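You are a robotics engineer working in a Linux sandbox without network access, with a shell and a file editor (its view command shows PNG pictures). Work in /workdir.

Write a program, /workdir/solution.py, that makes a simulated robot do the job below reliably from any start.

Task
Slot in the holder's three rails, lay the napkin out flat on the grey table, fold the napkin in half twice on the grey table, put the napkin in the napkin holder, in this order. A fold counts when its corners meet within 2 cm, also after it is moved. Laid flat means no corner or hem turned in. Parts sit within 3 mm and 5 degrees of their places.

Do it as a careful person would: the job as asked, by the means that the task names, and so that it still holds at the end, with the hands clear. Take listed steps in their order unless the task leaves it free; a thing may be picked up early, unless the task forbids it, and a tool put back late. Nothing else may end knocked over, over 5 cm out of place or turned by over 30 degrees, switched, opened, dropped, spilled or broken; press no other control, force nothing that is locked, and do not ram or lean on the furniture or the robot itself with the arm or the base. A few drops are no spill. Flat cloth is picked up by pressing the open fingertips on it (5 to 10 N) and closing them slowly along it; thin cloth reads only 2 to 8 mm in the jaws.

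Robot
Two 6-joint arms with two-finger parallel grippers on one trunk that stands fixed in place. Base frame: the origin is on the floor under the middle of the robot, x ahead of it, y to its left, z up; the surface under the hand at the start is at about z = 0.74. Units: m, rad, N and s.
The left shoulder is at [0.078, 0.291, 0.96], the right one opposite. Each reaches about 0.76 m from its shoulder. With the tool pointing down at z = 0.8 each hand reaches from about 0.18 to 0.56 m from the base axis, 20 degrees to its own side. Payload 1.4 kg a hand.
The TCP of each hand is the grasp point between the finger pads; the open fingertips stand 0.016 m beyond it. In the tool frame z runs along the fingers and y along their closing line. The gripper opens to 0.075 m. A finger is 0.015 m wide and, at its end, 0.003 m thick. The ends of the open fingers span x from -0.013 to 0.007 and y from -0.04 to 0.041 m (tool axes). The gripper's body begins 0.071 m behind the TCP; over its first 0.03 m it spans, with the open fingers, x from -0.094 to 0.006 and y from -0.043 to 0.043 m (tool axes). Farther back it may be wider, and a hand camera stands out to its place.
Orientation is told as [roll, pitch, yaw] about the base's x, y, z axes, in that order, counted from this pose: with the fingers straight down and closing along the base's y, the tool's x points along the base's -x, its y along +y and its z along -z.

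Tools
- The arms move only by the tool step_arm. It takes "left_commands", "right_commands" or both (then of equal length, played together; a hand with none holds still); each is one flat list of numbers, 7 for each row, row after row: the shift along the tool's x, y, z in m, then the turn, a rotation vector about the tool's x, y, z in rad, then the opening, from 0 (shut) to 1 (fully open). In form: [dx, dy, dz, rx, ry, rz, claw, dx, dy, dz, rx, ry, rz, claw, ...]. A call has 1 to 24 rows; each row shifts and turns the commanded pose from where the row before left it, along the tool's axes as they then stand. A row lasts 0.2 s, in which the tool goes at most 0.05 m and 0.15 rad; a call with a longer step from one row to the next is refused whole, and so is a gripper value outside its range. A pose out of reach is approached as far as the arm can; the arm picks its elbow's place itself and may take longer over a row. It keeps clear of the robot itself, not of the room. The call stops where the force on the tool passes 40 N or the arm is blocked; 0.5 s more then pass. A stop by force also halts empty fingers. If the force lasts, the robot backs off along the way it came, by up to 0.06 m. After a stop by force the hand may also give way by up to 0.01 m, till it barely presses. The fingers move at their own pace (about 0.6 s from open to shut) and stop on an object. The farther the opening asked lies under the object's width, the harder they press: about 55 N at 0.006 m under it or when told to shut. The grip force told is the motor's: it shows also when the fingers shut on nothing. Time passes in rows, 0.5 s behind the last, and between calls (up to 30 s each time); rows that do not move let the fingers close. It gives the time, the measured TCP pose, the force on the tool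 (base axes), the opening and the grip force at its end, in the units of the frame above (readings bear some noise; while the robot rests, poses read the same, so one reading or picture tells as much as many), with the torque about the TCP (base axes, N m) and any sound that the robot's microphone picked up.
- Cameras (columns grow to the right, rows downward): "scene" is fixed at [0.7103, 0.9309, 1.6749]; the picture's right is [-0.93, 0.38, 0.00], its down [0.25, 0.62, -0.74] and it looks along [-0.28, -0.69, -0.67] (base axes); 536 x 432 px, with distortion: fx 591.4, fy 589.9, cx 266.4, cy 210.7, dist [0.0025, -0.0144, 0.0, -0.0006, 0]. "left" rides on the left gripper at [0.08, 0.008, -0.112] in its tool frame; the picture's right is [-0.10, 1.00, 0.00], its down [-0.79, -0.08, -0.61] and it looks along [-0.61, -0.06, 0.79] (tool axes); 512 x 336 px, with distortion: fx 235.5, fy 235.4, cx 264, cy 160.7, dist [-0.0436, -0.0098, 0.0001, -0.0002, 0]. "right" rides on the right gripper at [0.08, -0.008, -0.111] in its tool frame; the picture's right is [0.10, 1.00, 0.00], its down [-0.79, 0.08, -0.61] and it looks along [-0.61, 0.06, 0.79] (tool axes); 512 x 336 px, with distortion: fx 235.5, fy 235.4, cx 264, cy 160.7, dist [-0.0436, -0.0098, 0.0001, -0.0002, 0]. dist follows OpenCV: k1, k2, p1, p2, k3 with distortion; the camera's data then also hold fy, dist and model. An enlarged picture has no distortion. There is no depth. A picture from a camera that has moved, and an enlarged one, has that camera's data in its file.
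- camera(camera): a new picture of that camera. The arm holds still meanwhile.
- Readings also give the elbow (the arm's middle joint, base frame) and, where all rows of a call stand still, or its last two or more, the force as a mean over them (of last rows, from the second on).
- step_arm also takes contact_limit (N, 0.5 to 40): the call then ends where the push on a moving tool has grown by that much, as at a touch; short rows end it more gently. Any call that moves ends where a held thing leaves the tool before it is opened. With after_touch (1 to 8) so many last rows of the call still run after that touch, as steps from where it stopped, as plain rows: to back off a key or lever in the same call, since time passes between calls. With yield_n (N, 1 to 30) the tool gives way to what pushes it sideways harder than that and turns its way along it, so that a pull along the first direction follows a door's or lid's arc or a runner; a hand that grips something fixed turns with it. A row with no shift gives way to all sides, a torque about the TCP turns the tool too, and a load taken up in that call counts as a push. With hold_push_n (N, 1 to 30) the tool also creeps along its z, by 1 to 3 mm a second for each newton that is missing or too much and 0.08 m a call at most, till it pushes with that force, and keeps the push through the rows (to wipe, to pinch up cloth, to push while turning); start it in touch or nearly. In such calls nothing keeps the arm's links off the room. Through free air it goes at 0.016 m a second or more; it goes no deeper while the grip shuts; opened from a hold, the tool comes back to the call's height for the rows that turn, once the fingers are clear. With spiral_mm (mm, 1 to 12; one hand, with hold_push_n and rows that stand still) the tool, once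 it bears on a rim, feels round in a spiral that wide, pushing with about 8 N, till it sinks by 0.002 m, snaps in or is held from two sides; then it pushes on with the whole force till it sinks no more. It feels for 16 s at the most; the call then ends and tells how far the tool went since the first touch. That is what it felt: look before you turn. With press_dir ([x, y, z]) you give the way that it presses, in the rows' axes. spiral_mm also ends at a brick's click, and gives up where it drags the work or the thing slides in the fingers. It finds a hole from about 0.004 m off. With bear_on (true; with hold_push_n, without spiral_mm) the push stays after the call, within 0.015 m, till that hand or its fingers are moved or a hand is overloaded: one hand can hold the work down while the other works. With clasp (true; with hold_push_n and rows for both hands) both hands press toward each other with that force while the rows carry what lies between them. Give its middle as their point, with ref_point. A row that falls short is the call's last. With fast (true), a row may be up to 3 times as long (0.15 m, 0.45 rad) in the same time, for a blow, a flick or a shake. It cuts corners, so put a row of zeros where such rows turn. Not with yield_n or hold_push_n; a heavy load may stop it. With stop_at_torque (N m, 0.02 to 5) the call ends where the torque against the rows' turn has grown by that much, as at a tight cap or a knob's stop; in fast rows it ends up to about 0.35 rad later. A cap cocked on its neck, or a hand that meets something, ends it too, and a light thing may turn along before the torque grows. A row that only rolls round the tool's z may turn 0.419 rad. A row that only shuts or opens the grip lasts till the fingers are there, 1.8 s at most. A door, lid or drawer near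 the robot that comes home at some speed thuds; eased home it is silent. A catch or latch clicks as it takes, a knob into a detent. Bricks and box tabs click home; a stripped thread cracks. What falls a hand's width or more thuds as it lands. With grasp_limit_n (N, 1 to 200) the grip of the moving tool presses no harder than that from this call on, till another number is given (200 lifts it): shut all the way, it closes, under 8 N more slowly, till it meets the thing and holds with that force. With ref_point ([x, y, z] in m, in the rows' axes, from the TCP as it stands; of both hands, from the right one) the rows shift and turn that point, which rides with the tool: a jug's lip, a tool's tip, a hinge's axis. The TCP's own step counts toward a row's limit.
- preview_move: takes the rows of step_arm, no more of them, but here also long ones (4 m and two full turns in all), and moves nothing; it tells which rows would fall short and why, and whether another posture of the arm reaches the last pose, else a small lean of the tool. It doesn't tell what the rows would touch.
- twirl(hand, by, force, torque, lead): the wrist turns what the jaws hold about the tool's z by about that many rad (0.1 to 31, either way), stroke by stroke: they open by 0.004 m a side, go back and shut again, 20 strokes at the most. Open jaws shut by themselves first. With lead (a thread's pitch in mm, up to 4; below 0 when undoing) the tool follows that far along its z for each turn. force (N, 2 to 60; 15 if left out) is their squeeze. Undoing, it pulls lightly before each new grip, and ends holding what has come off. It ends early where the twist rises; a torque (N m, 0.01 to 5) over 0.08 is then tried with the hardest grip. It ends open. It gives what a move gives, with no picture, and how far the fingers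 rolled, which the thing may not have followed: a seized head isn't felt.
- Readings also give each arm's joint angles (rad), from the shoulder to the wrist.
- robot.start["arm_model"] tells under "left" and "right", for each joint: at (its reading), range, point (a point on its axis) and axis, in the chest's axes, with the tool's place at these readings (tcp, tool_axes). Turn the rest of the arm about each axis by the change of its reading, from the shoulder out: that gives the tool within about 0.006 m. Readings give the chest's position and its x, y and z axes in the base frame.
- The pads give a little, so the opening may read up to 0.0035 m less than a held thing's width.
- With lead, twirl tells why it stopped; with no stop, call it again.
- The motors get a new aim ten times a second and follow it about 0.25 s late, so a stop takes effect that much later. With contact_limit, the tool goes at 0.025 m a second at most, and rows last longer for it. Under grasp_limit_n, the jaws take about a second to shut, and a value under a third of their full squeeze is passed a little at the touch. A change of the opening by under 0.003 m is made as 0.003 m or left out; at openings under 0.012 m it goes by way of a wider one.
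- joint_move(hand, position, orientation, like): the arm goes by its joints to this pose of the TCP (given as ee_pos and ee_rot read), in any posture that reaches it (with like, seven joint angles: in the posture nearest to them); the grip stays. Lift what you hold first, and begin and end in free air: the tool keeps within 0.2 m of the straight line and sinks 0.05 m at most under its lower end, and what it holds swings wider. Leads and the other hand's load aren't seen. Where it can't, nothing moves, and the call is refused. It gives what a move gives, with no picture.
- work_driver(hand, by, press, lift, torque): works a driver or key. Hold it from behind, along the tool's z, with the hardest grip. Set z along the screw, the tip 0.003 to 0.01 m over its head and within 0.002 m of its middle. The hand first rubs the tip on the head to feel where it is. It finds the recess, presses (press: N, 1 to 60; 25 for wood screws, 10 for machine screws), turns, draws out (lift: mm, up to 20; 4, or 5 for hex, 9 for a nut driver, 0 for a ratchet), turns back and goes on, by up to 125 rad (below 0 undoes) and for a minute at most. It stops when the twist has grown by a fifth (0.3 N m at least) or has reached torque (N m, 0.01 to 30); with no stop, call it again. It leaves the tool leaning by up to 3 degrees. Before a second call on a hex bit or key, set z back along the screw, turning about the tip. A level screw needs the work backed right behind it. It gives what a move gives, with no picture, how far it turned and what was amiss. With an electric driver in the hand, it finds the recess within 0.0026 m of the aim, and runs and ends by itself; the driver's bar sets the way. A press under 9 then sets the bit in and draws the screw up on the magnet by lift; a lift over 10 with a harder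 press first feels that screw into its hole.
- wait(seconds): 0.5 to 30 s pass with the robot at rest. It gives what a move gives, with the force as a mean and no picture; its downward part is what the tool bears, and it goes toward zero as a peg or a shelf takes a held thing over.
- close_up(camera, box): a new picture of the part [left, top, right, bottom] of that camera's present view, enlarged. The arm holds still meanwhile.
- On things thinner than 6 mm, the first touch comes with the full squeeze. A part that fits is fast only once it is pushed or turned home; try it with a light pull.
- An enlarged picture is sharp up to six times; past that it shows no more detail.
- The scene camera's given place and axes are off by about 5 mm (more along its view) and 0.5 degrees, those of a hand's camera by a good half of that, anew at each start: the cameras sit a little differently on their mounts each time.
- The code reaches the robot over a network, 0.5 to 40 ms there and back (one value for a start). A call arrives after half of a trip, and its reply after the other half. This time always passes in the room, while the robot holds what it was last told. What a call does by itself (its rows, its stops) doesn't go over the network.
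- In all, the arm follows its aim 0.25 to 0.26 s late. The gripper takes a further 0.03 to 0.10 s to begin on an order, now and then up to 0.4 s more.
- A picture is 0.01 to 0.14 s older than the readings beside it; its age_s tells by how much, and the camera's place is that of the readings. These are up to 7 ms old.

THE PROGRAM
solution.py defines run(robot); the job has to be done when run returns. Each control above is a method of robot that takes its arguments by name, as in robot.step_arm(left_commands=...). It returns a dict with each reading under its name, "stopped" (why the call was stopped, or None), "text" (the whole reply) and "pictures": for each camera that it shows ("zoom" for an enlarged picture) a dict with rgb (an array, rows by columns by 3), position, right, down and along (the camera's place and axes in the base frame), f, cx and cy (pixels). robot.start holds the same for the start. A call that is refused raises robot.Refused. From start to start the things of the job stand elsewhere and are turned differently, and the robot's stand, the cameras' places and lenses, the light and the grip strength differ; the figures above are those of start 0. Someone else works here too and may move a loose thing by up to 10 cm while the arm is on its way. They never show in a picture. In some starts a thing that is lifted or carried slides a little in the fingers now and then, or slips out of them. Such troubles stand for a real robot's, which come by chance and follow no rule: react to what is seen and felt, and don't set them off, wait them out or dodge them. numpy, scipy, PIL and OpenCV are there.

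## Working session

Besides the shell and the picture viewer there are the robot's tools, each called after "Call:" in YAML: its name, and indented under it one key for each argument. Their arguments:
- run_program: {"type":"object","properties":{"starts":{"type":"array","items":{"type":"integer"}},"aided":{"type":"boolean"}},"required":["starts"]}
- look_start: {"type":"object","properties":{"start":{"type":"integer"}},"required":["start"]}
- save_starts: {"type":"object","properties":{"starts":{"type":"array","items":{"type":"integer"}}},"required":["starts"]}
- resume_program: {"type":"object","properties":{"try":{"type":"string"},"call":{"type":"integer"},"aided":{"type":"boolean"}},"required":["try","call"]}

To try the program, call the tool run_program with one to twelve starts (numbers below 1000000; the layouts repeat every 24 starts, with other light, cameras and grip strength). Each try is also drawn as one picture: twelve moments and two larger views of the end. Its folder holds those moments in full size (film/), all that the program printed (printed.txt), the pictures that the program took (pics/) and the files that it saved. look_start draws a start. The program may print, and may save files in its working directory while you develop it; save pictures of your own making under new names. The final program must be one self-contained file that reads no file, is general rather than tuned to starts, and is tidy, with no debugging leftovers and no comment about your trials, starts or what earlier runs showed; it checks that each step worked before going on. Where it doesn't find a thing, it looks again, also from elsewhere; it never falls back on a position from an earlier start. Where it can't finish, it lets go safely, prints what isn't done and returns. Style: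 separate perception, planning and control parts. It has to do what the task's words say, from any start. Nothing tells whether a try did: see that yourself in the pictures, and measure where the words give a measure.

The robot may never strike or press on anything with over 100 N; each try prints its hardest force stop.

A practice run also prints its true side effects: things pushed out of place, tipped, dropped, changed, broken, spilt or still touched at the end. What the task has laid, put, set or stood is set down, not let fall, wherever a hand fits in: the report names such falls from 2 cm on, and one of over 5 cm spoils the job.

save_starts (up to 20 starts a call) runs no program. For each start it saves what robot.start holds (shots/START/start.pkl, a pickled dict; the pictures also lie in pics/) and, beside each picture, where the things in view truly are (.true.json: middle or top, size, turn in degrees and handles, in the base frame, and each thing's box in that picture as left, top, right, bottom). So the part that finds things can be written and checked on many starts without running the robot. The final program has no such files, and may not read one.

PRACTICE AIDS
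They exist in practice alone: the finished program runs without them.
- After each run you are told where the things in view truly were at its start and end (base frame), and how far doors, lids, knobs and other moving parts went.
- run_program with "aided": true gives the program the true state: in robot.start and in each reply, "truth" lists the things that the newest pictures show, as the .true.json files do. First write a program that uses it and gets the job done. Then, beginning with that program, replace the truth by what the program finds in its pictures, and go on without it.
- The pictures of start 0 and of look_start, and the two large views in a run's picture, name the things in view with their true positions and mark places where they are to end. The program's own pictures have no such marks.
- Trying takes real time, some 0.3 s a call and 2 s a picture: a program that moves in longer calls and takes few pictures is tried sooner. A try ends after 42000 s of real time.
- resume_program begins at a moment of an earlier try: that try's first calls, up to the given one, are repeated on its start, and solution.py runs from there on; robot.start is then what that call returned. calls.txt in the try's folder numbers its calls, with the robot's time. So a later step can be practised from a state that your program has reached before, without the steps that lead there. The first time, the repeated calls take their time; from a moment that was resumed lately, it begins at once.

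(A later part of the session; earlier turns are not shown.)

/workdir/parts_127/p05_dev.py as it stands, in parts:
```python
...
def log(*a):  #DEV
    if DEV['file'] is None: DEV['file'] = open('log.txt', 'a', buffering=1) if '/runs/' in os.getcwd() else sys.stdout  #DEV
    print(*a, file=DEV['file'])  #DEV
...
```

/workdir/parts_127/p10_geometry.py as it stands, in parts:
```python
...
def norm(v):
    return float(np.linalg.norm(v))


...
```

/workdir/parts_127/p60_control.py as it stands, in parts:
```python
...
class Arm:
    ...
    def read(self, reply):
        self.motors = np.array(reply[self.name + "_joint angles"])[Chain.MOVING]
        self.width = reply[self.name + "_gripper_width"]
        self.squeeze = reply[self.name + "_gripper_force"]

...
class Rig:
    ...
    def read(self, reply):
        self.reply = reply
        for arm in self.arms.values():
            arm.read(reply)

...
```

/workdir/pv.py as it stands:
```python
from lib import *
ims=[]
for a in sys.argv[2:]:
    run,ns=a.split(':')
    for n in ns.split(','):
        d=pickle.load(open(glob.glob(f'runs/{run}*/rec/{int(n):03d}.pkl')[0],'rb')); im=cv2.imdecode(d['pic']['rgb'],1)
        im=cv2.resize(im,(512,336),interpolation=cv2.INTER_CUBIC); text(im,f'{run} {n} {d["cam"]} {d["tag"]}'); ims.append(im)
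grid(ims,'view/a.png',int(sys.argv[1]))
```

```bash
cd /workdir && grep -n "pic .* z-check" runs/129_start373/log.txt | tail -2; grep -n "pic .* z-check" runs/129_start367/log.txt | tail -1;  python pv.py 3 129_start363:76,77,78,149,150,151 129_start367:82,83,84 129_start373:70,71,72; for s in 363 367 373 362 368 371 376 379 360 375 366; do echo $s; grep -A60 "^FLAT" runs/129_start$s/log.txt | grep "corner \|over \|^FOLD \|slips\|widths\|SKEW\|z-pinched open" | grep -v "pic " | cut -c1-200; done
```

```text
362:  pic 57 scene z-check
415:  pic 63 scene z-check
521:  pic 75 scene z-check
363
SKEW 1
  over left [ 0.  -9.9  0. ] 0.01 [335. 335.] [nan nan nan  4.]
  corner left (-1, np.float64(1.0)) 133 [-2.4  0.6  0. ] -0.005
  corner left (1, np.float64(1.0)) 136 [ 5.9 -2.7  0. ] -0.008
  over right [ -9.4 -17.6   0. ] 0.007 [331. 330.] [nan nan nan nan]
  corner right (-1, np.float64(-1.0)) 128 [0.6 6.7 0. ] 0.033
  corner right (1, np.float64(-1.0)) 131 [-2.   0.8  0. ] -0.038
FOLD {'left': [0.451, 0.002, 0.74, -1.75, 0.2, 0.002], 'right': [0.391, -0.291, 0.74, -1.75, 0.3, -0.02]}
  slips {'left': np.float64(1.1), 'right': np.float64(-1.7)}
  widths {'left': 0.0021, 'right': 0.0019} 0.045 drifts [-0.9, 0.6]
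NAPKIN z-pinched open 0.86 top 0.77 [[259, -279, 741], [550, -316, 741], [580, 20, 741], [317, 51, 741]] sides [335. 293. 337. 265.]
SKEW 0
  over left [-2.7 -7.6  0. ] 0.02 [338. 333.] [nan nan nan  4.]
  corner left (-1, np.float64(1.0)) 131 [-1.6 -0.9  0. ] 0.002
  corner left (1, np.float64(1.0)) 134 [ 6.3 -4.7  0. ] -0.002
  over right [-10.9 -12.8   0. ] -0.01 [332. 324.] [nan nan nan nan]
  corner right (-1, np.float64(-1.0)) 131 [-2.   3.7  0. ] -0.032
  corner right (1, np.float64(-1.0)) 133 [7.5 5.7 0. ] 0.022
FOLD {'left': [0.417, 0.019, 0.74, -1.51, 0.2, 0.002], 'right': [0.43, -0.272, 0.74, -1.51, 0.3, -0.02]}
  slips {'left': np.float64(-1.1), 'right': np.float64(-0.4)}
  widths {'left': 0.0019, 'right': 0.0019} 0.045 drifts [-0.3, -1.4]
NAPKIN z-pinched open 0.9 top 0.767 [[271, 33, 741], [297, -299, 741], [591, -279, 741], [568, 54, 741]] sides [298. 333. 295. 334.]
367
SKEW 0
  over left [10.5 -3.6  0. ] 0.007 [334. 331.] [nan nan nan  1.]
  corner left (-1, np.float64(1.0)) 133 [-4.6 -5.3  0. ] 0.002
  corner left (1, np.float64(1.0)) 106 [-3.3  1.4  0. ] -0.017
  over right [  3.1 -10.8   0. ] 0.011 [327. 320.] [nan nan nan nan]
  corner right (-1, np.float64(-1.0)) 138 [-7.1 -1.5  0. ] -0.011
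  corner right (1, np.float64(-1.0)) 134 [ 4.8 -0.2  0. ] 0.044
FOLD {'left': [0.421, 0.043, 0.74, -1.56, 0.2, 0.002], 'right': [0.421, -0.251, 0.74, -1.56, 0.3, -0.02]}
  slips {'left': np.float64(2.2), 'right': np.float64(-2.7)}
  slips {'left': np.float64(-0.5), 'right': np.float64(1.8)}
  widths {'left': 0.0019, 'right': 0.0019} 0.045 drifts [3.0, 3.9]
373
SKEW 4
  over left [11.8 -6.7  0. ] 0.006 [334. 335.] [nan nan nan  0.]
  corner left (-1, np.float64(1.0)) 130 [-2.1 -7.9  0. ] 0.02
  corner left (1, np.float64(1.0)) 129 [ 0.9 -4.3  0. ] -0.021
  over right [  7.3 -12.    0. ] 0.007 [327. 322.] [nan nan nan nan]
  corner right (-1, np.float64(-1.0)) 129 [-1.3 -5.4  0. ] 0.017
  corner right (1, np.float64(-1.0)) 114 [ 0.6 -2.4  0. ] 0.039
FOLD {'left': [0.443, -0.036, 0.74, -1.78, 0.2, 0.002], 'right': [0.38, -0.323, 0.74, -1.78, 0.3, -0.02]}
  slips {'left': np.float64(2.2), 'right': np.float64(-3.9)}
  slips {'left': np.float64(-1.5), 'right': np.float64(0.6)}
  widths {'left': 0.0018, 'right': 0.0018} 0.045 drifts [0.6, 0.3]
NAPKIN z-pinched open 0.88 top 0.768 [[295, 19, 744], [253, -300, 762], [534, -359, 741], [584, -34, 741]] sides [294. 322. 288. 329.]
362
SKEW 1
  over left [-3.  -2.3  0. ] 0.006 [332. 334.] [nan nan nan  0.]
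  corner left (-1, np.float64(1.0)) 136 [-3.4 -2.4  0. ] 0.025
  corner left (1, np.float64(1.0)) 131 [-1. -0.  0.] 0.023
  over right [-13.4 -10.    0. ] -0.017 [326. 325.] [ 3. nan nan nan]
  corner right (-1, np.float64(-1.0)) 105 [-4.7  2.8  0. ] -0.036
  corner right (1, np.float64(-1.0)) 135 [ 1.8 -3.5  0. ] -0.013
FOLD {'left': [0.438, 0.02, 0.74, -1.61, 0.2, 0.002], 'right': [0.414, -0.278, 0.74, -1.61, 0.3, -0.02]}
  slips {'left': np.float64(0.2), 'right': np.float64(-0.8)}
  widths {'left': 0.0022, 'right': 0.0018} 0.045 drifts [1.2, -0.9]
NAPKIN z-pinched open 0.89 top 0.767 [[274, -283, 742], [293, 51, 741], [586, 35, 741], [567, -299, 741]] sides [293. 335. 293. 335.]
368
SKEW 3
  over left [-2.6 -8.5  0. ] -0.018 [337. 335.] [nan nan nan  4.]
  corner left (-1, np.float64(1.0)) 132 [-1.4  1.3  0. ] 0.011
  corner left (1, np.float64(1.0)) 130 [-0.2 -0.6  0. ] -0.032
  over right [-9.1 -8.5  0. ] 0.005 [330. 324.] [nan nan nan nan]
  corner right (-1, np.float64(-1.0)) 132 [-0.7  2.5  0. ] -0.009
  corner right (1, np.float64(-1.0)) 141 [ 3.5 -7.8  0. ] -0.007
FOLD {'left': [0.376, -0.046, 0.74, -1.47, 0.2, 0.002], 'right': [0.401, -0.34, 0.74, -1.47, 0.3, -0.02]}
  slips {'left': np.float64(0.9), 'right': np.float64(-3.0)}
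  slips {'left': np.float64(0.6), 'right': np.float64(-1.2)}
  widths {'left': 0.002, 'right': 0.002} 0.045 drifts [1.8, 0.8]
NAPKIN z-pinched open 0.89 top 0.768 [[513, -11, 745], [220, -38, 741], [252, -368, 741], [546, -343, 741]] sides [334. 294. 332. 295.]
371
SKEW 7
  over left [ 11.  -10.9   0. ] 0.008 [339. 340.] [nan nan nan  1.]
  corner left (-1, np.float64(1.0)) 136 [-2.  -0.6  0. ] -0.028
  corner left (1, np.float64(1.0)) 134 [-2.1  4.4  0. ] 0.025
  over right [ -1.4 -11.6   0. ] -0.016 [328. 322.] [nan nan nan nan]
  corner right (-1, np.float64(-1.0)) 133 [-3.7  1.6  0. ] -0.022
  corner right (1, np.float64(-1.0)) 132 [1.2 3.3 0. ] 0.014
FOLD {'left': [0.434, 0.009, 0.74, -1.53, 0.2, 0.002], 'right': [0.435, -0.286, 0.74, -1.53, 0.3, -0.02]}
  slips {'left': np.float64(0.4), 'right': np.float64(-0.4)}
  widths {'left': 0.002, 'right': 0.002} 0.045 drifts [-0.3, 0.7]
NAPKIN z-pinched open 0.9 top 0.77 [[272, 32, 741], [290, -302, 741], [587, -296, 741], [570, 40, 741]] sides [298. 334. 297. 336.]
376
SKEW 3
  over left [ 1.8 -8.6  0. ] 0.006 [337. 335.] [nan nan nan  1.]
  corner left (-1, np.float64(1.0)) 134 [-3.3 -3.5  0. ] 0.022
  corner left (1, np.float64(1.0)) 133 [-2.3  2.5  0. ] 0.004
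  over right [-5.7 -8.7  0. ] -0.005 [329. 322.] [ 5. nan nan nan]
  corner right (-1, np.float64(-1.0)) 131 [-5.   2.7  0. ] -0.045
  corner right (1, np.float64(-1.0)) 135 [ 2.6 -2.5  0. ] 0.039
FOLD {'left': [0.405, 0.015, 0.74, -1.53, 0.2, 0.002], 'right': [0.411, -0.275, 0.74, -1.53, 0.3, -0.02]}
  slips {'left': np.float64(0.3), 'right': np.float64(-3.6)}
  slips {'left': np.float64(-0.3), 'right': np.float64(4.3)}
  widths {'left': 0.002, 'right': 0.0018} 0.045 drifts [-0.8, -0.8]
NAPKIN z-pinched open 0.89 top 0.769 [[276, -295, 743], [254, 31, 749], [550, 50, 741], [568, -283, 746]] sides [292. 327. 297. 334.]
379
SKEW 5
  over left [-4.1 -9.7  0. ] 0.008 [338. 344.] [nan nan nan nan]
  corner left (-1, np.float64(1.0)) 134 [-2.4  2.1  0. ] 0.006
  corner left (1, np.float64(1.0)) 126 [-8.  -3.1  0. ] 0.013
  over right [-16.1  -7.5   0. ] 0.001 [327. 325.] [ 1. nan nan nan]
  corner right (-1, np.float64(-1.0)) 106 [1.7 4.  0. ] 0.009
  corner right (1, np.float64(-1.0)) 139 [ 4.8 -3.3  0. ] -0.019
FOLD {'left': [0.436, -0.003, 0.74, -1.58, 0.2, 0.002], 'right': [0.433, -0.298, 0.74, -1.58, 0.3, -0.02]}
  slips {'left': np.float64(-0.3), 'right': np.float64(-0.9)}
  widths {'left': 0.0022, 'right': 0.0017} 0.045 drifts [3.5, -0.4]
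NAPKIN z-pinched open 0.88 top 0.771 [[286, -315, 741], [576, -324, 741], [584, 12, 741], [287, 19, 741]] sides [334. 290. 336. 297.]
360
SKEW 4
  over left [-6.4 -4.   0. ] -0.019 [331. 327.] [nan nan nan  2.]
  corner left (-1, np.float64(1.0)) 139 [-3.9  2.5  0. ] 0.005
  corner left (1, np.float64(1.0)) 140 [-5.7 -0.9  0. ] 0.051
  over right [-8.4 -3.5  0. ] -0.003 [327. 321.] [ 4. nan nan nan]
  corner right (-1, np.float64(-1.0)) 131 [-1.9  3.1  0. ] -0.035
  corner right (1, np.float64(-1.0)) 127 [4.3 4.1 0. ] 0.021
FOLD {'left': [0.434, 0.012, 0.74, -1.55, 0.2, 0.002], 'right': [0.438, -0.273, 0.74, -1.55, 0.3, -0.02]}
  slips {'left': np.float64(-0.6), 'right': np.float64(-0.2)}
  widths {'left': 0.0018, 'right': 0.0018} 0.045 drifts [-1.3, -0.4]
NAPKIN z-pinched open 0.88 top 0.769 [[582, 39, 741], [286, 39, 741], [293, -295, 741], [581, -286, 752]] sides [325. 296. 334. 288.]
375
SKEW 2
  over left [-7.8  2.9  0. ] 0.015 [334. 331.] [nan nan nan nan]
  corner left (-1, np.float64(1.0)) 118 [-3.3  0.9  0. ] -0.002
  corner left (1, np.float64(1.0)) 129 [ 7.3 -8.1  0. ] -0.034
  over right [-9.4  0.3  0. ] -0.0 [330. 330.] [ 0. nan nan nan]
  corner right (-1, np.float64(-1.0)) 133 [0.7 0.4 0. ] 0.003
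  corner right (1, np.float64(-1.0)) 122 [1.  9.4 0. ] 0.007
FOLD {'left': [0.423, -0.023, 0.74, -1.5, 0.2, 0.002], 'right': [0.444, -0.314, 0.74, -1.5, 0.3, -0.02]}
  slips {'left': np.float64(0.5), 'right': np.float64(1.1)}
  widths {'left': 0.0022, 'right': 0.0018} 0.045 drifts [3.0, 0.5]
NAPKIN z-pinched open 0.89 top 0.77 [[288, -347, 741], [581, -328, 741], [576, -4, 749], [278, -12, 741]] sides [335. 294. 324. 298.]
366
SKEW 4
  over left [ 0.  -6.3  0. ] 0.009 [338. 342.] [nan nan nan  5.]
  corner left (-1, np.float64(1.0)) 132 [-4.8 -1.6  0. ] 0.012
  corner left (1, np.float64(1.0)) 120 [-6.3 -5.3  0. ] -0.017
  over right [-12.2  -2.    0. ] 0.017 [332. 330.] [ 1. nan nan nan]
  corner right (-1, np.float64(-1.0)) 132 [-1.6  0.8  0. ] -0.007
  corner right (1, np.float64(-1.0)) 132 [ 0.1 -6.5  0. ] -0.013
FOLD {'left': [0.375, -0.075, 0.74, -1.55, 0.2, 0.002], 'right': [0.379, -0.37, 0.74, -1.55, 0.3, -0.02]}
  slips {'left': np.float64(0.1), 'right': np.float64(-0.7)}
  widths {'left': 0.0022, 'right': 0.0018} 0.045 drifts [2.3, 1.9]
NAPKIN z-pinched open 0.9 top 0.769 [[518, -45, 746], [529, -375, 756], [238, -387, 741], [228, -55, 745]] sides [290. 330. 292. 332.]
```

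View /workdir/view/a.png

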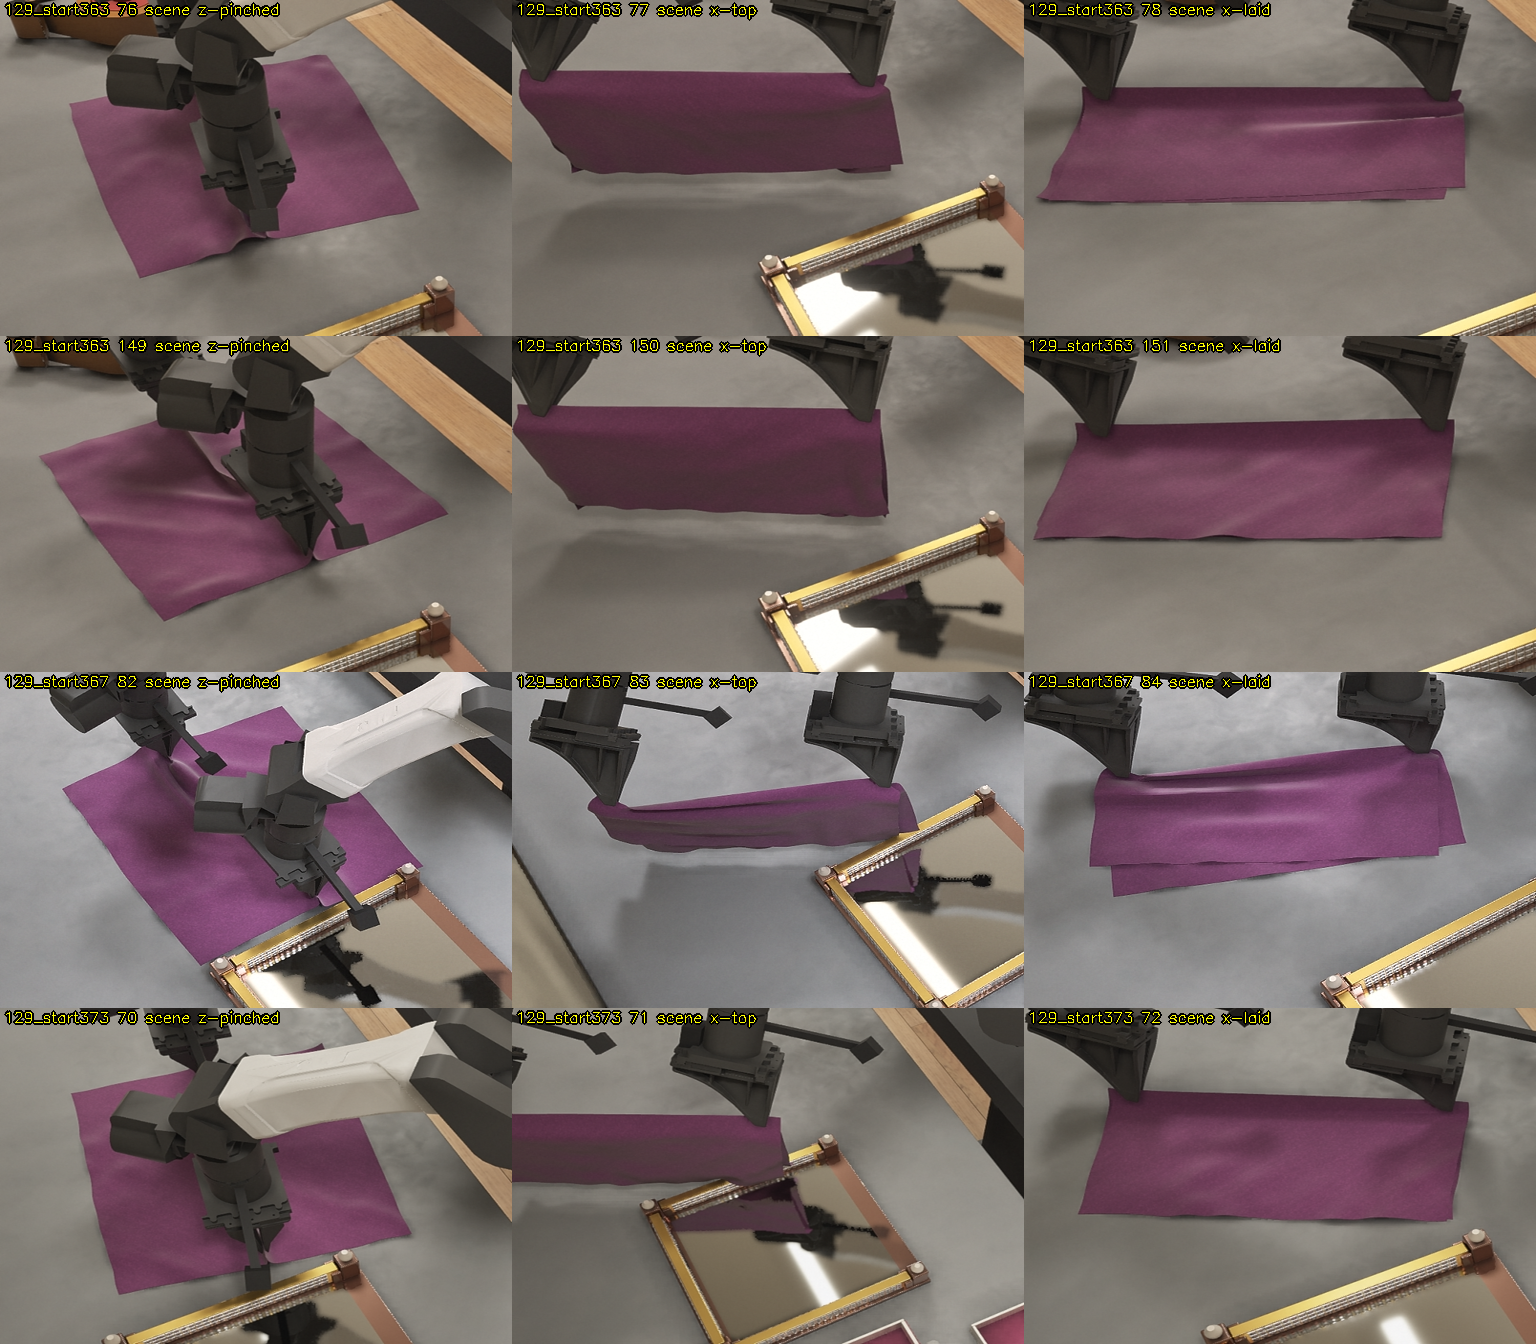

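```bash
cd /workdir && cat > t103.py <<'EOF'
import glob,re,ast,numpy as np
rows=[]
for run in sorted(glob.glob('runs/1[12][0-9]_*')):
    if int(run[5:8])<113: continue
    try: L=open(run+'/log.txt').read().splitlines()
    except: continue
    for i,l in enumerate(L):
        if l.startswith('NAPKIN z-pinched'):
            g=lambda s:np.array(ast.literal_eval(re.search(r'\[\[.*\]\]',s)[0]),float)
            p=g(l); j=max(k for k in range(i) if L[k].startswith('NAPKIN check1')) if any(x.startswith('NAPKIN check1') for x in L[:i]) else None
            nxt=[x for x in L[i:i+40] if x.startswith(('NAPKIN z-laid','X laid'))]
            if j is None or not nxt: continue
            f=g(L[j]); e=g(nxt[0])[:4]; o=np.argsort(f[:,1]); R=sorted(o[:2],key=lambda k:f[k,0]); Lf=sorted(o[2:],key=lambda k:f[k,0])
            d=lambda c,s:np.linalg.norm(c[s[0]]-c[s[1]])
            yaw=lambda c,s:np.arctan2(*(c[s[1]]-c[s[0]])[1::-1])
            w=[x for x in L[j:i] if x.startswith('  widths')]
            rows.append((max(d(e,Lf),d(e,R)),f"{run[5:8]}_{run[14:]} gap L{d(e,Lf):.0f} R{d(e,R):.0f} | took L{d(f,Lf)-d(p,Lf):.0f} R{d(f,R)-d(p,R):.0f} turn {100*(yaw(p,Lf)-yaw(f,Lf)):.0f} {100*(yaw(p,R)-yaw(f,R)):.0f} yaw{100*yaw(f,R):.0f} z{(f[Lf+R,2]-741).astype(int)} top{1000*float(L[j].split()[5])-740:.0f} n{len(w)} "+re.sub(r"[a-z':{} ]+|0\.00|0\.045"," ",w[-1])))
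for g,s in sorted(rows): print(re.sub(' +',' ',s))
EOF
python t103.py
```

```text
118_188 gap L2 R2 | took L37 R45 turn 1 1 yaw4 z[4 0 0 0] top6 n1 2, 2 [1.5, -1.2]
122_232 gap L1 R3 | took L37 R39 turn 1 2 yaw2 z[13 0 0 0] top14 n1 23, 17 [0.8, 0.8]
120_195 gap L4 R3 | took L37 R37 turn -0 1 yaw2 z[0 0 0 1] top11 n1 19, 17 [-0.6, -0.5]
123_241 gap L4 R2 | took L35 R40 turn -0 0 yaw2 z[14 0 0 0] top15 n1 25, 17 [1.3, 0.6]
129_379 gap L4 R2 | took L34 R43 turn 1 2 yaw-5 z[0 0 0 0] top5 n1 22, 17 [3.5, -0.4]
123_251 gap L2 R4 | took L34 R41 turn -0 -1 yaw6 z[16 0 0 0] top17 n1 22, 19 [1.0, -1.1]
128_323 gap L3 R4 | took L37 R40 turn -0 -1 yaw4 z[1 0 0 0] top7 n1 18, 18 [0.9, -2.1]
114_171 gap L2 R4 | took L37 R33 turn -0 1 yaw8 z[0 0 0 0] top5 n1 18, 19 [0.9, -0.6]
128_330 gap L5 R3 | took L37 R38 turn 2 2 yaw-6 z[0 0 2 0] top6 n1 19, 23 [-0.3, 0.4]
129_362 gap L5 R2 | took L37 R37 turn -1 2 yaw-7 z[0 0 0 0] top5 n1 22, 18 [1.2, -0.9]
121_211 gap L3 R5 | took L37 R36 turn 2 1 yaw2 z[0 0 0 2] top12 n1 17, 22 [1.3, 2.2]
114_172 gap L2 R6 | took L36 R36 turn -1 1 yaw4 z[0 0 1 2] top8 n1 18, 19 [0.1, -0.0]
121_201 gap L6 R6 | took L32 R37 turn 1 2 yaw-5 z[0 0 0 0] top8 n1 22, 18 [0.5, 1.4]
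123_255 gap L6 R2 | took L34 R37 turn -2 -4 yaw-17 z[ 6 0 10 0] top12 n1 18, 21 [4.5, -0.1]
128_323 gap L6 R4 | took L38 R35 turn -1 -1 yaw5 z[5 0 0 0] top7 n1 18, 18 [0.3, -0.4]
117_185 gap L4 R6 | took L37 R43 turn 1 0 yaw-5 z[0 0 0 0] top7 n1 19, 19 [-1.0, 2.3]
123_263 gap L3 R6 | took L34 R37 turn 1 2 yaw0 z[13 0 0 0] top14 n1 19, 22 [1.6, 3.4]
118_193 gap L3 R6 | took L34 R41 turn 0 2 yaw-4 z[4 0 0 4] top11 n1 2, 2 [-0.7, -1.8]
123_245 gap L6 R6 | took L37 R36 turn 3 -0 yaw-7 z[0 0 0 0] top12 n1 18, 18 [-0.3, 1.3]
122_224 gap L6 R5 | took L36 R39 turn -0 0 yaw9 z[0 4 0 1] top7 n1 18, 18 [0.9, -0.0]
128_325 gap L6 R6 | took L36 R38 turn 0 1 yaw-2 z[0 5 0 0] top9 n1 22, 18 [0.9, 1.4]
123_263 gap L6 R7 | took L37 R38 turn 1 2 yaw-4 z[2 0 0 3] top7 n1 19, 22 [2.0, 0.2]
122_234 gap L2 R7 | took L34 R40 turn 1 1 yaw4 z[0 3 0 0] top11 n1 2, 18 [-0.4, -0.8]
121_221 gap L6 R7 | took L35 R40 turn -0 0 yaw-2 z[4 2 0 0] top11 n1 2, 18 [1.0, -0.3]
122_220 gap L7 R4 | took L37 R41 turn -1 -1 yaw0 z[0 1 7 0] top10 n1 18, 18 [0.2, -1.6]
121_205 gap L7 R5 | took L39 R39 turn -1 -1 yaw1 z[0 0 0 0] top11 n1 19, 21 [4.7, 1.6]
129_368 gap L7 R3 | took L37 R38 turn 0 1 yaw8 z[0 5 0 0] top8 n1 2, 2 [1.8, 0.8]
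114_175 gap L7 R7 | took L39 R41 turn 0 -1 yaw8 z[0 5 0 0] top8 n1 19, 19 [1.5, 2.8]
118_188 gap L7 R3 | took L32 R39 turn 1 2 yaw8 z[-1 5 0 0] top10 n1 2, 2 [0.5, -1.4]
122_230 gap L7 R7 | took L35 R36 turn 4 4 yaw2 z[0 0 1 5] top6 n2 17 [1.0]
129_371 gap L7 R7 | took L33 R36 turn -1 -2 yaw4 z[0 0 0 0] top8 n1 2, 2 [-0.3, 0.7]
128_332 gap L7 R8 | took L34 R43 turn 0 -1 yaw-4 z[0 0 0 0] top8 n1 18, 18 [1.0, 2.2]
123_257 gap L7 R8 | took L37 R37 turn 3 1 yaw4 z[0 8 2 0] top10 n1 17, 2 [-0.3, 2.6]
123_259 gap L8 R4 | took L36 R35 turn 1 2 yaw3 z[0 3 0 0] top6 n1 18, 19 [0.7, -1.2]
118_189 gap L8 R8 | took L35 R41 turn 1 0 yaw3 z[0 7 0 0] top8 n1 19, 19 [0.5, -0.0]
114_176 gap L8 R8 | took L40 R35 turn 2 -3 yaw25 z[0 0 2 7] top16 n1 23, 23 [1.5, -0.3]
118_189 gap L8 R4 | took L36 R36 turn 0 1 yaw0 z[1 4 0 0] top6 n1 19, 22 [2.1, 2.0]
123_249 gap L8 R5 | took L39 R34 turn -1 -2 yaw5 z[0 0 7 0] top9 n1 19, 22 [2.1, 3.8]
129_375 gap L7 R8 | took L36 R39 turn -1 -0 yaw7 z[0 9 0 0] top10 n1 22, 18 [3.0, 0.5]
118_194 gap L4 R9 | took L36 R38 turn 1 2 yaw0 z[0 2 0 0] top10 n1 18, 22 [1.0, 2.3]
114_167 gap L9 R4 | took L37 R40 turn 1 1 yaw2 z[0 0 0 0] top8 n1 18, 18 [0.6, 1.5]
121_209 gap L9 R6 | took L36 R33 turn 1 2 yaw1 z[0 0 0 0] top10 n1 18, 18 [-0.6, 1.3]
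123_243 gap L9 R5 | took L39 R38 turn 3 -1 yaw9 z[0 0 0 0] top14 n1 2, 2 [0.3, 1.3]
129_376 gap L5 R9 | took L39 R41 turn 2 3 yaw1 z[7 0 2 5] top9 n1 2, 18 [-0.8, -0.8]
114_173 gap L6 R10 | took L37 R39 turn 2 -0 yaw2 z[3 0 0 0] top7 n1 18, 18 [1.6, 0.8]
121_203 gap L6 R10 | took L36 R38 turn 0 0 yaw8 z[0 7 4 2] top15 n1 21, 23 [-0.9, 0.5]
128_330 gap L11 R6 | took L36 R36 turn -1 1 yaw-2 z[2 0 0 0] top8 n1 19, 19 [0.2, 0.5]
114_172 gap L8 R11 | took L37 R38 turn 1 -0 yaw2 z[0 7 0 0] top8 n1 18, 2 [-0.9, 1.6]
120_218 gap L11 R4 | took L36 R35 turn 2 2 yaw1 z[ 0 13 0 0] top14 n1 21, 23 [1.2, 1.0]
118_194 gap L11 R11 | took L36 R70 turn -1 -1 yaw6 z[ 1 13 0 0] top14 n1 18, 19 [1.0, -0.6]
114_169 gap L4 R11 | took L36 R38 turn 1 0 yaw1 z[0 0 1 1] top11 n1 18, 18 [-0.8, -2.0]
122_216 gap L11 R6 | took L36 R37 turn 1 0 yaw-5 z[0 0 5 0] top11 n1 19, 18 [-0.3, 1.1]
121_199 gap L2 R12 | took L39 R49 turn 3 0 yaw2 z[0 0 0 3] top11 n1 2, 2 [2.6, 2.9]
121_201 gap L12 R9 | took L48 R31 turn -0 0 yaw-9 z[5 0 0 0] top11 n1 2, 22 [-0.6, 1.7]
128_318 gap L12 R11 | took L39 R36 turn 3 2 yaw-4 z[0 0 0 7] top15 n1 23, 19 [3.1, 2.3]
128_325 gap L6 R12 | took L34 R39 turn 2 2 yaw13 z[0 0 0 0] top7 n1 22, 22 [1.9, 2.4]
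122_236 gap L10 R12 | took L38 R41 turn 1 1 yaw-0 z[ 0 0 0 10] top11 n1 17, 22 [2.6, 2.7]
114_170 gap L13 R9 | took L35 R40 turn 1 0 yaw3 z[11 13 0 0] top14 n1 18, 19 [1.2, 1.0]
128_343 gap L13 R11 | took L36 R40 turn -2 -2 yaw12 z[0 0 0 4] top9 n1 19, 19 [1.1, 1.8]
129_360 gap L4 R13 | took L33 R40 turn 4 1 yaw2 z[ 0 1 0 11] top17 n1 18, 18 [-1.3, -0.4]
128_317 gap L14 R8 | took L42 R33 turn 1 -1 yaw-3 z[0 5 4 0] top13 n1 2, 2 [3.5, 5.8]
122_236 gap L4 R14 | took L34 R39 turn 1 -1 yaw1 z[0 0 1 9] top10 n1 2, 2 [3.1, 0.2]
123_247 gap L13 R14 | took L35 R47 turn 4 5 yaw-9 z[0 0 3 3] top10 n1 19, 17 [-0.2, 2.9]
118_192 gap L16 R14 | took L35 R54 turn -1 -4 yaw0 z[0 6 0 2] top7 n1 21, 16 [0.3, 3.8]
129_366 gap L10 R16 | took L38 R37 turn 2 1 yaw3 z[ 4 4 0 15] top16 n1 22, 18 [2.3, 1.9]
114_177 gap L16 R5 | took L36 R37 turn 0 -0 yaw-6 z[0 3 0 0] top6 n1 19, 22 [1.7, 2.3]
123_241 gap L5 R17 | took L35 R39 turn 0 1 yaw5 z[ 0 0 2 13] top14 n1 17, 17 [0.1, -2.5]
118_191 gap L16 R19 | took L35 R41 turn -3 -5 yaw-4 z[0 0 0 0] top9 n1 2, 18 [4.4, 5.1]
121_207 gap L15 R19 | took L35 R45 turn -1 -0 yaw-7 z[ 5 1 13 1] top14 n1 2, 2 [4.1, -1.5]
123_253 gap L20 R5 | took L36 R37 turn -0 0 yaw11 z[ 0 15 0 1] top16 n1 18, 18 [1.2, -0.0]
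122_222 gap L8 R20 | took L38 R41 turn 3 -1 yaw7 z[ 1 0 15 13] top16 n1 22, 21 [4.2, 2.7]
118_190 gap L20 R18 | took L81 R41 turn -3 -3 yaw2 z[0 0 0 1] top9 n1 21, 19 [1.2, -0.3]
123_251 gap L7 R20 | took L38 R38 turn -1 1 yaw8 z[ 0 2 0 10] top11 n1 22, 19 [0.7, -1.3]
123_250 gap L20 R15 | took L58 R39 turn 3 -2 yaw-6 z[5 0 0 0] top13 n1 19, 16 [1.3, -1.2]
128_334 gap L20 R6 | took L32 R41 turn 1 1 yaw1 z[ 5 20 0 1] top21 n1 22, 19 [1.5, 2.1]
128_319 gap L6 R21 | took L39 R40 turn 2 3 yaw3 z[0 3 0 0] top6 n1 19, 19 [0.8, 2.0]
128_321 gap L17 R22 | took L35 R41 turn 1 1 yaw-4 z[ 0 13 0 0] top14 n1 23, 18 [0.6, 1.2]
122_222 gap L16 R22 | took L36 R38 turn 3 -1 yaw-2 z[12 4 0 0] top13 n1 19, 19 [1.1, 1.7]
122_220 gap L1 R22 | took L39 R40 turn 1 -1 yaw9 z[ 0 0 7 10] top11 n1 22, 22 [2.1, 0.1]
114_178 gap L23 R20 | took L59 R34 turn -3 -4 yaw26 z[0 0 0 7] top12 n1 22, 19 [2.4, 0.0]
129_363 gap L23 R9 | took L68 R34 turn 6 5 yaw-18 z[0 0 0 0] top10 n1 21, 19 [-0.9, 0.6]
114_174 gap L13 R23 | took L39 R68 turn 3 3 yaw5 z[1 0 0 0] top10 n1 18, 21 [-0.1, -2.0]
121_203 gap L24 R21 | took L35 R57 turn -4 -3 yaw2 z[0 4 0 4] top18 n1 21, 17 [1.2, -0.4]
122_232 gap L24 R3 | took L34 R39 turn -0 -0 yaw2 z[ 0 19 3 0] top20 n1 19, 21 [-0.6, 0.4]
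129_363 gap L1 R24 | took L35 R39 turn -1 1 yaw6 z[0 0 0 0] top9 n1 19, 19 [-0.3, -1.4]
122_228 gap L15 R25 | took L50 R58 turn 5 7 yaw2 z[2 3 0 9] top10 n1 11, 19 [-0.8, 0.0]
122_217 gap L26 R19 | took L37 R38 turn 4 2 yaw2 z[10 0 10 10] top12 n1 22, 18 [1.1, -0.4]
122_228 gap L27 R12 | took L39 R36 turn 1 -2 yaw-9 z[0 3 3 0] top12 n1 19, 22 [2.8, -0.1]
114_168 gap L12 R27 | took L37 R42 turn 0 -3 yaw1 z[0 8 0 0] top15 n1 22, 19 [1.7, 2.7]
122_238 gap L30 R11 | took L68 R38 turn 3 3 yaw11 z[0 1 1 0] top11 n1 21, 18 [2.5, 3.0]
114_174 gap L30 R9 | took L40 R37 turn -0 -4 yaw11 z[ 3 18 10 3] top19 n1 18, 18 [1.2, -0.3]
123_255 gap L32 R20 | took L62 R40 turn 3 1 yaw-3 z[0 0 0 1] top10 n1 18, 18 [0.3, -0.9]
123_257 gap L16 R32 | took L33 R46 turn 3 1 yaw7 z[0 0 0 0] top9 n1 17, 2 [2.3, -0.3]
122_238 gap L37 R11 | took L51 R38 turn 5 5 yaw10 z[0 0 0 0] top8 n1 21, 18 [2.7, 4.8]
114_169 gap L7 R37 | took L36 R38 turn 1 -1 yaw9 z[ 0 1 1 22] top23 n1 21, 18 [2.3, -1.4]
123_247 gap L10 R37 | took L35 R35 turn -1 1 yaw-8 z[ 0 5 0 11] top12 n1 19, 19 [0.7, 4.8]
128_346 gap L26 R37 | took L39 R58 turn -9 -12 yaw-8 z[ 7 0 13 0] top14 n1 15, 18 [1.1, 1.2]
121_209 gap L26 R42 | took L37 R57 turn -2 -2 yaw2 z[3 7 0 1] top10 n1 18, 21 [-0.7, 2.5]
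128_343 gap L46 R13 | took L50 R34 turn 6 7 yaw-16 z[19 0 0 10] top20 n1 19, 19 [-0.9, -0.1]
128_322 gap L48 R18 | took L47 R41 turn 5 6 yaw-14 z[0 0 0 9] top10 n1 14, 18 [0.0, -1.6]
129_373 gap L6 R50 | took L39 R38 turn 2 -0 yaw-20 z[ 3 0 22 0] top23 n1 18, 18 [0.6, 0.3]
129_367 gap L31 R50 | took L57 R40 turn -10 -11 yaw5 z[0 0 0 0] top7 n1 19, 19 [3.0, 3.9]
128_346 gap L29 R54 | took L47 R42 turn -6 -9 yaw1 z[ 0 0 19 0] top20 n1 15, 18 [-0.2, -0.7]
```

```bash
cd /workdir && cat > t104.py <<'EOF'
import glob,re,ast,numpy as np
g=lambda s:np.array(ast.literal_eval(re.search(r'\[\[.*\]\]',s)[0]),float)
for run in sorted(glob.glob('runs/1[12][0-9]_*')):
    if int(run[5:8])<118: continue
    try: T=open(run+'/log.txt').read()
    except: continue
    for part in T.split('\nFLAT\n')[1:]:
        L=part.splitlines(); pi=[l for l in L if l.startswith('NAPKIN z-pinched')]
        if not pi: continue
        f=g(pi[0]); o=np.argsort(f[:,1]); R=sorted(o[:2],key=lambda k:f[k,0]); Lf=sorted(o[2:],key=lambda k:f[k,0]); ids=[Lf[1],Lf[0],R[0],R[1]]
        out=[]; wg=lambda c:np.linalg.norm(c[:,None]-c,axis=-1).max()
        la=[l for l in L if l.startswith('NAPKIN z-laid')]
        if not la: continue
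        c=g(la[0])[ids]; out.append(f"f {wg(c[:2]):.0f},{wg(c[2:]):.0f}")
        for tag in ('at0.12','land'):
            h=[l for l in L if l.startswith('HEM '+tag+' ')]
            if h: c=g(h[0])[:4][ids]; out.append(f"low {(c[2]-c[3]).astype(int)}" if tag!='land' else f"land {wg(c):.0f}")
        gaps=[]; last=None
        for i,l in enumerate(L):
            if l.startswith('NAPKIN check4'): c=g(l)[ids]
            if l.startswith('SHEET'): yaw=float(l.split(']')[1].split()[0])
            m=re.match(r'GAP (t|h)\S* (\d+) true (\d+)',l)
            if m:
                gaps.append(f"{m[1]}{m[2]}/{m[3]}"); Rm=np.array([[np.cos(yaw),np.sin(yaw),0],[np.sin(yaw),-np.cos(yaw),0],[0,0,1]]); e=c@Rm.T; e-=[e[:,0].max(),e[:,1].max(),e[:,2].min()]
                if last is None or int(m[2])<18: last=e.round().astype(int).tolist()
            if l.startswith('AREA'): break
        if gaps: print(run[5:8],run[14:],re.sub(' +',' ',' '.join(out)),*gaps[:5],str(last).replace(' ',''))
EOF
python t104.py
```

```text
118 188 f 2,2 low [-13 -15 -5] land 38 t22/21 [[-12,-9,3],[-8,-13,2],[0,-13,0],[-16,0,4]]
118 189 f 8,8 low [-16 -7 0] land 37 t20/20 [[-6,-16,6],[-4,-17,1],[0,-5,0],[-15,0,0]]
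118 190 f 20,18 low [5 2 0] land 30 t39/44 [[-15,-6,2],[0,-10,0],[-43,0,1],[-38,0,0]]
118 194 f 11,11 low [-12 -5 0] land 34 t11/19 t13/19 [[0,-9,7],[0,-9,1],[-4,-3,0],[-15,0,0]]
118 194 f 4,9 low [-3 -8 1] land 35 t14/13 t15/13 [[-7,-5,2],[0,-10,2],[-4,-9,1],[-9,0,0]]
120 195 f 4,3 low [-6 -4 1] land 25 t5/7 t6/7 [[0,0,1],[-3,0,1],[-2,-6,0],[-7,-1,0]]
120 218 f 11,4 low [-9 -7 0] land 27 t5/11 t11/11 [[0,-1,3],[0,-2,2],[0,-7,1],[-9,0,0]]
121 201 f 6,6 low [-19 -6 0] land 24 t19/19 [[-8,-6,3],[-12,-5,2],[0,-4,0],[-18,0,0]]
121 201 f 12,9 low [0 1 2] land 31 t8/12 t9/12 [[-12,-3,5],[0,-4,2],[-6,0,2],[-5,-1,0]]
121 203 f 6,10 low [-16 -7 0] land 44 t19/18 [[-8,-9,5],[-6,-15,2],[0,-9,0],[-16,0,2]]
121 209 f 9,6 low [ -8 -12 0] land 39 t13/17 t18/17 [[-7,-5,15],[0,-3,4],[-2,-11,0],[-12,0,0]]
121 211 f 3,5 low [ -1 -24 -3] land 38 t12/16 t16/16 [[-10,-1,6],[-7,-3,6],[0,-11,0],[-12,0,0]]
121 221 f 6,7 low [ -6 -11 0] land 40 t13/13 t14/13 [[-8,-10,9],[-5,-6,4],[0,-9,0],[-9,0,1]]
122 222 f 16,22 low [-13 -8 6] land 36 t19/19 t19/19 [[0,-5,5],[-4,-9,2],[-5,-6,1],[-18,0,0]]
122 222 f 8,20 low [-33 7 10] land 43 t22/41 [[-38,-5,5],[-40,-6,5],[0,0,10],[-31,-10,0]]
122 224 f 6,5 low [-8 -6 0] land 40 t7/12 t10/12 h6/10 h16/10 [[-6,-2,8],[0,0,2],[0,-6,1],[-4,-2,0]]
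122 230 f 7,7 low [-8 -1 1] land 35 t5/11 t6/11 h5/6 h7/6 [[-5,-1,3],[0,-2,2],[-1,0,1],[-6,-1,0]]
122 232 f 1,3 low [-17 -9 0] land 35 t7/17 t10/17 [[-5,-7,1],[-5,-4,0],[0,0,0],[-8,-15,0]]
122 234 f 2,7 low [-10 -4 0] land 30 t5/11 t10/11 h6/11 h20/11 [[-8,0,8],[-3,0,9],[0,-2,0],[-8,-1,0]]
122 236 f 4,14 low [-8 -3 6] land 33 t15/22 t22/22 [[0,-13,3],[0,-12,2],[-9,-3,1],[-17,0,0]]
122 236 f 10,12 low [-8 -8 0] land 29 t10/14 t18/14 h6/9 h13/9 [[-8,0,5],[0,-2,6],[-1,-1,0],[-6,0,0]]
122 238 f 37,11 low [-24 -98 -6] land 116 t13/117 t15/117 [[-33,-4,2],[-86,-109,1],[0,-103,0],[-43,0,0]]
123 241 f 4,2 low [-10 -1 0] land 32 t12/20 t12/20 t12/21 t13/21 h5/6 [[0,-2,5],[-2,-5,2],[-3,-1,1],[-3,0,0]]
123 243 f 9,5 low [-20 -6 -1] land 27 t5/22 t6/22 h18/18 h17/18 h17/18 [[-13,0,3],[-5,-7,0],[0,-12,0],[-8,-10,0]]
123 245 f 6,6 low [ 4 -28 -5] land 43 t8/30 t13/30 h21/25 h16/25 h23/25 [[-22,-6,6],[-10,-3,3],[0,-16,0],[-15,0,3]]
123 249 f 8,5 low [-4 -8 8] land 25 t13/13 t14/13 h12/14 h22/14 [[-3,-12,5],[0,-10,4],[-5,-2,9],[-7,0,0]]
123 251 f 7,20 low [-26 12 0] land 38 t5/31 t9/31 h5/12 h12/12 [[-3,0,5],[0,-4,5],[-5,-1,0],[-10,-1,0]]
123 257 f 7,8 low [-13 -3 1] land 27 t9/24 t8/24 t8/24 t8/24 h6/14 [[-3,0,13],[-1,-3,5],[0,-1,2],[-8,0,0]]
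123 263 f 6,7 low [-9 -3 0] land 36 t7/13 t7/13 h26/32 h26/32 [[-2,-5,2],[0,-6,0],[-3,-3,0],[-11,0,0]]
123 263 f 3,6 low [-9 1 1] land 25 t5/21 t7/21 h5/34 h6/34 [[-2,-6,0],[0,-8,0],[-26,0,1],[-33,0,0]]
128 318 f 12,11 low [-16 -12 -2] land 30 t21/34 [[-5,-6,11],[-10,-31,13],[0,-12,0],[-18,0,2]]
128 321 f 17,22 low [ 16 -11 1] land 38 t12/24 h11/28 [[0,-7,17],[-5,-3,14],[-21,-13,0],[-5,0,0]]
128 323 f 3,4 low [-10 -10 1] land 28 t14/13 h5/13 [[-4,0,2],[0,-2,1],[-4,-2,0],[-13,-1,0]]
128 325 f 6,6 low [-11 -19 -2] land 45 t22/22 [[-12,-6,7],[-11,-4,1],[0,-17,0],[-14,0,1]]
128 330 f 5,3 low [-13 -4 1] land 28 t23/24 [[0,-9,6],[-3,-10,4],[-8,-3,0],[-21,0,0]]
128 332 f 7,8 low [-2 -1 1] land 24 t10/10 h11/12 [[-5,-7,2],[0,-7,0],[-10,0,1],[-8,0,1]]
```

```bash
cd /workdir && python pv.py 4 129_start363:79,80,81,82,152,153,154,155 129_start367:85,86,87,88 129_start373:73,74,75,76; grep -h "GAP f" runs/129_*/log.txt | tr '\n' ';'
```

```text
GAP f 5 true 3;GAP f 5 true 5;GAP f 27 true 26;GAP f 5 true 2;GAP f 5 true 6;GAP f 5 true 6;GAP f 6 true 7;GAP f 5 true 8;GAP f 5 true 6;GAP f 5 true 3;
```

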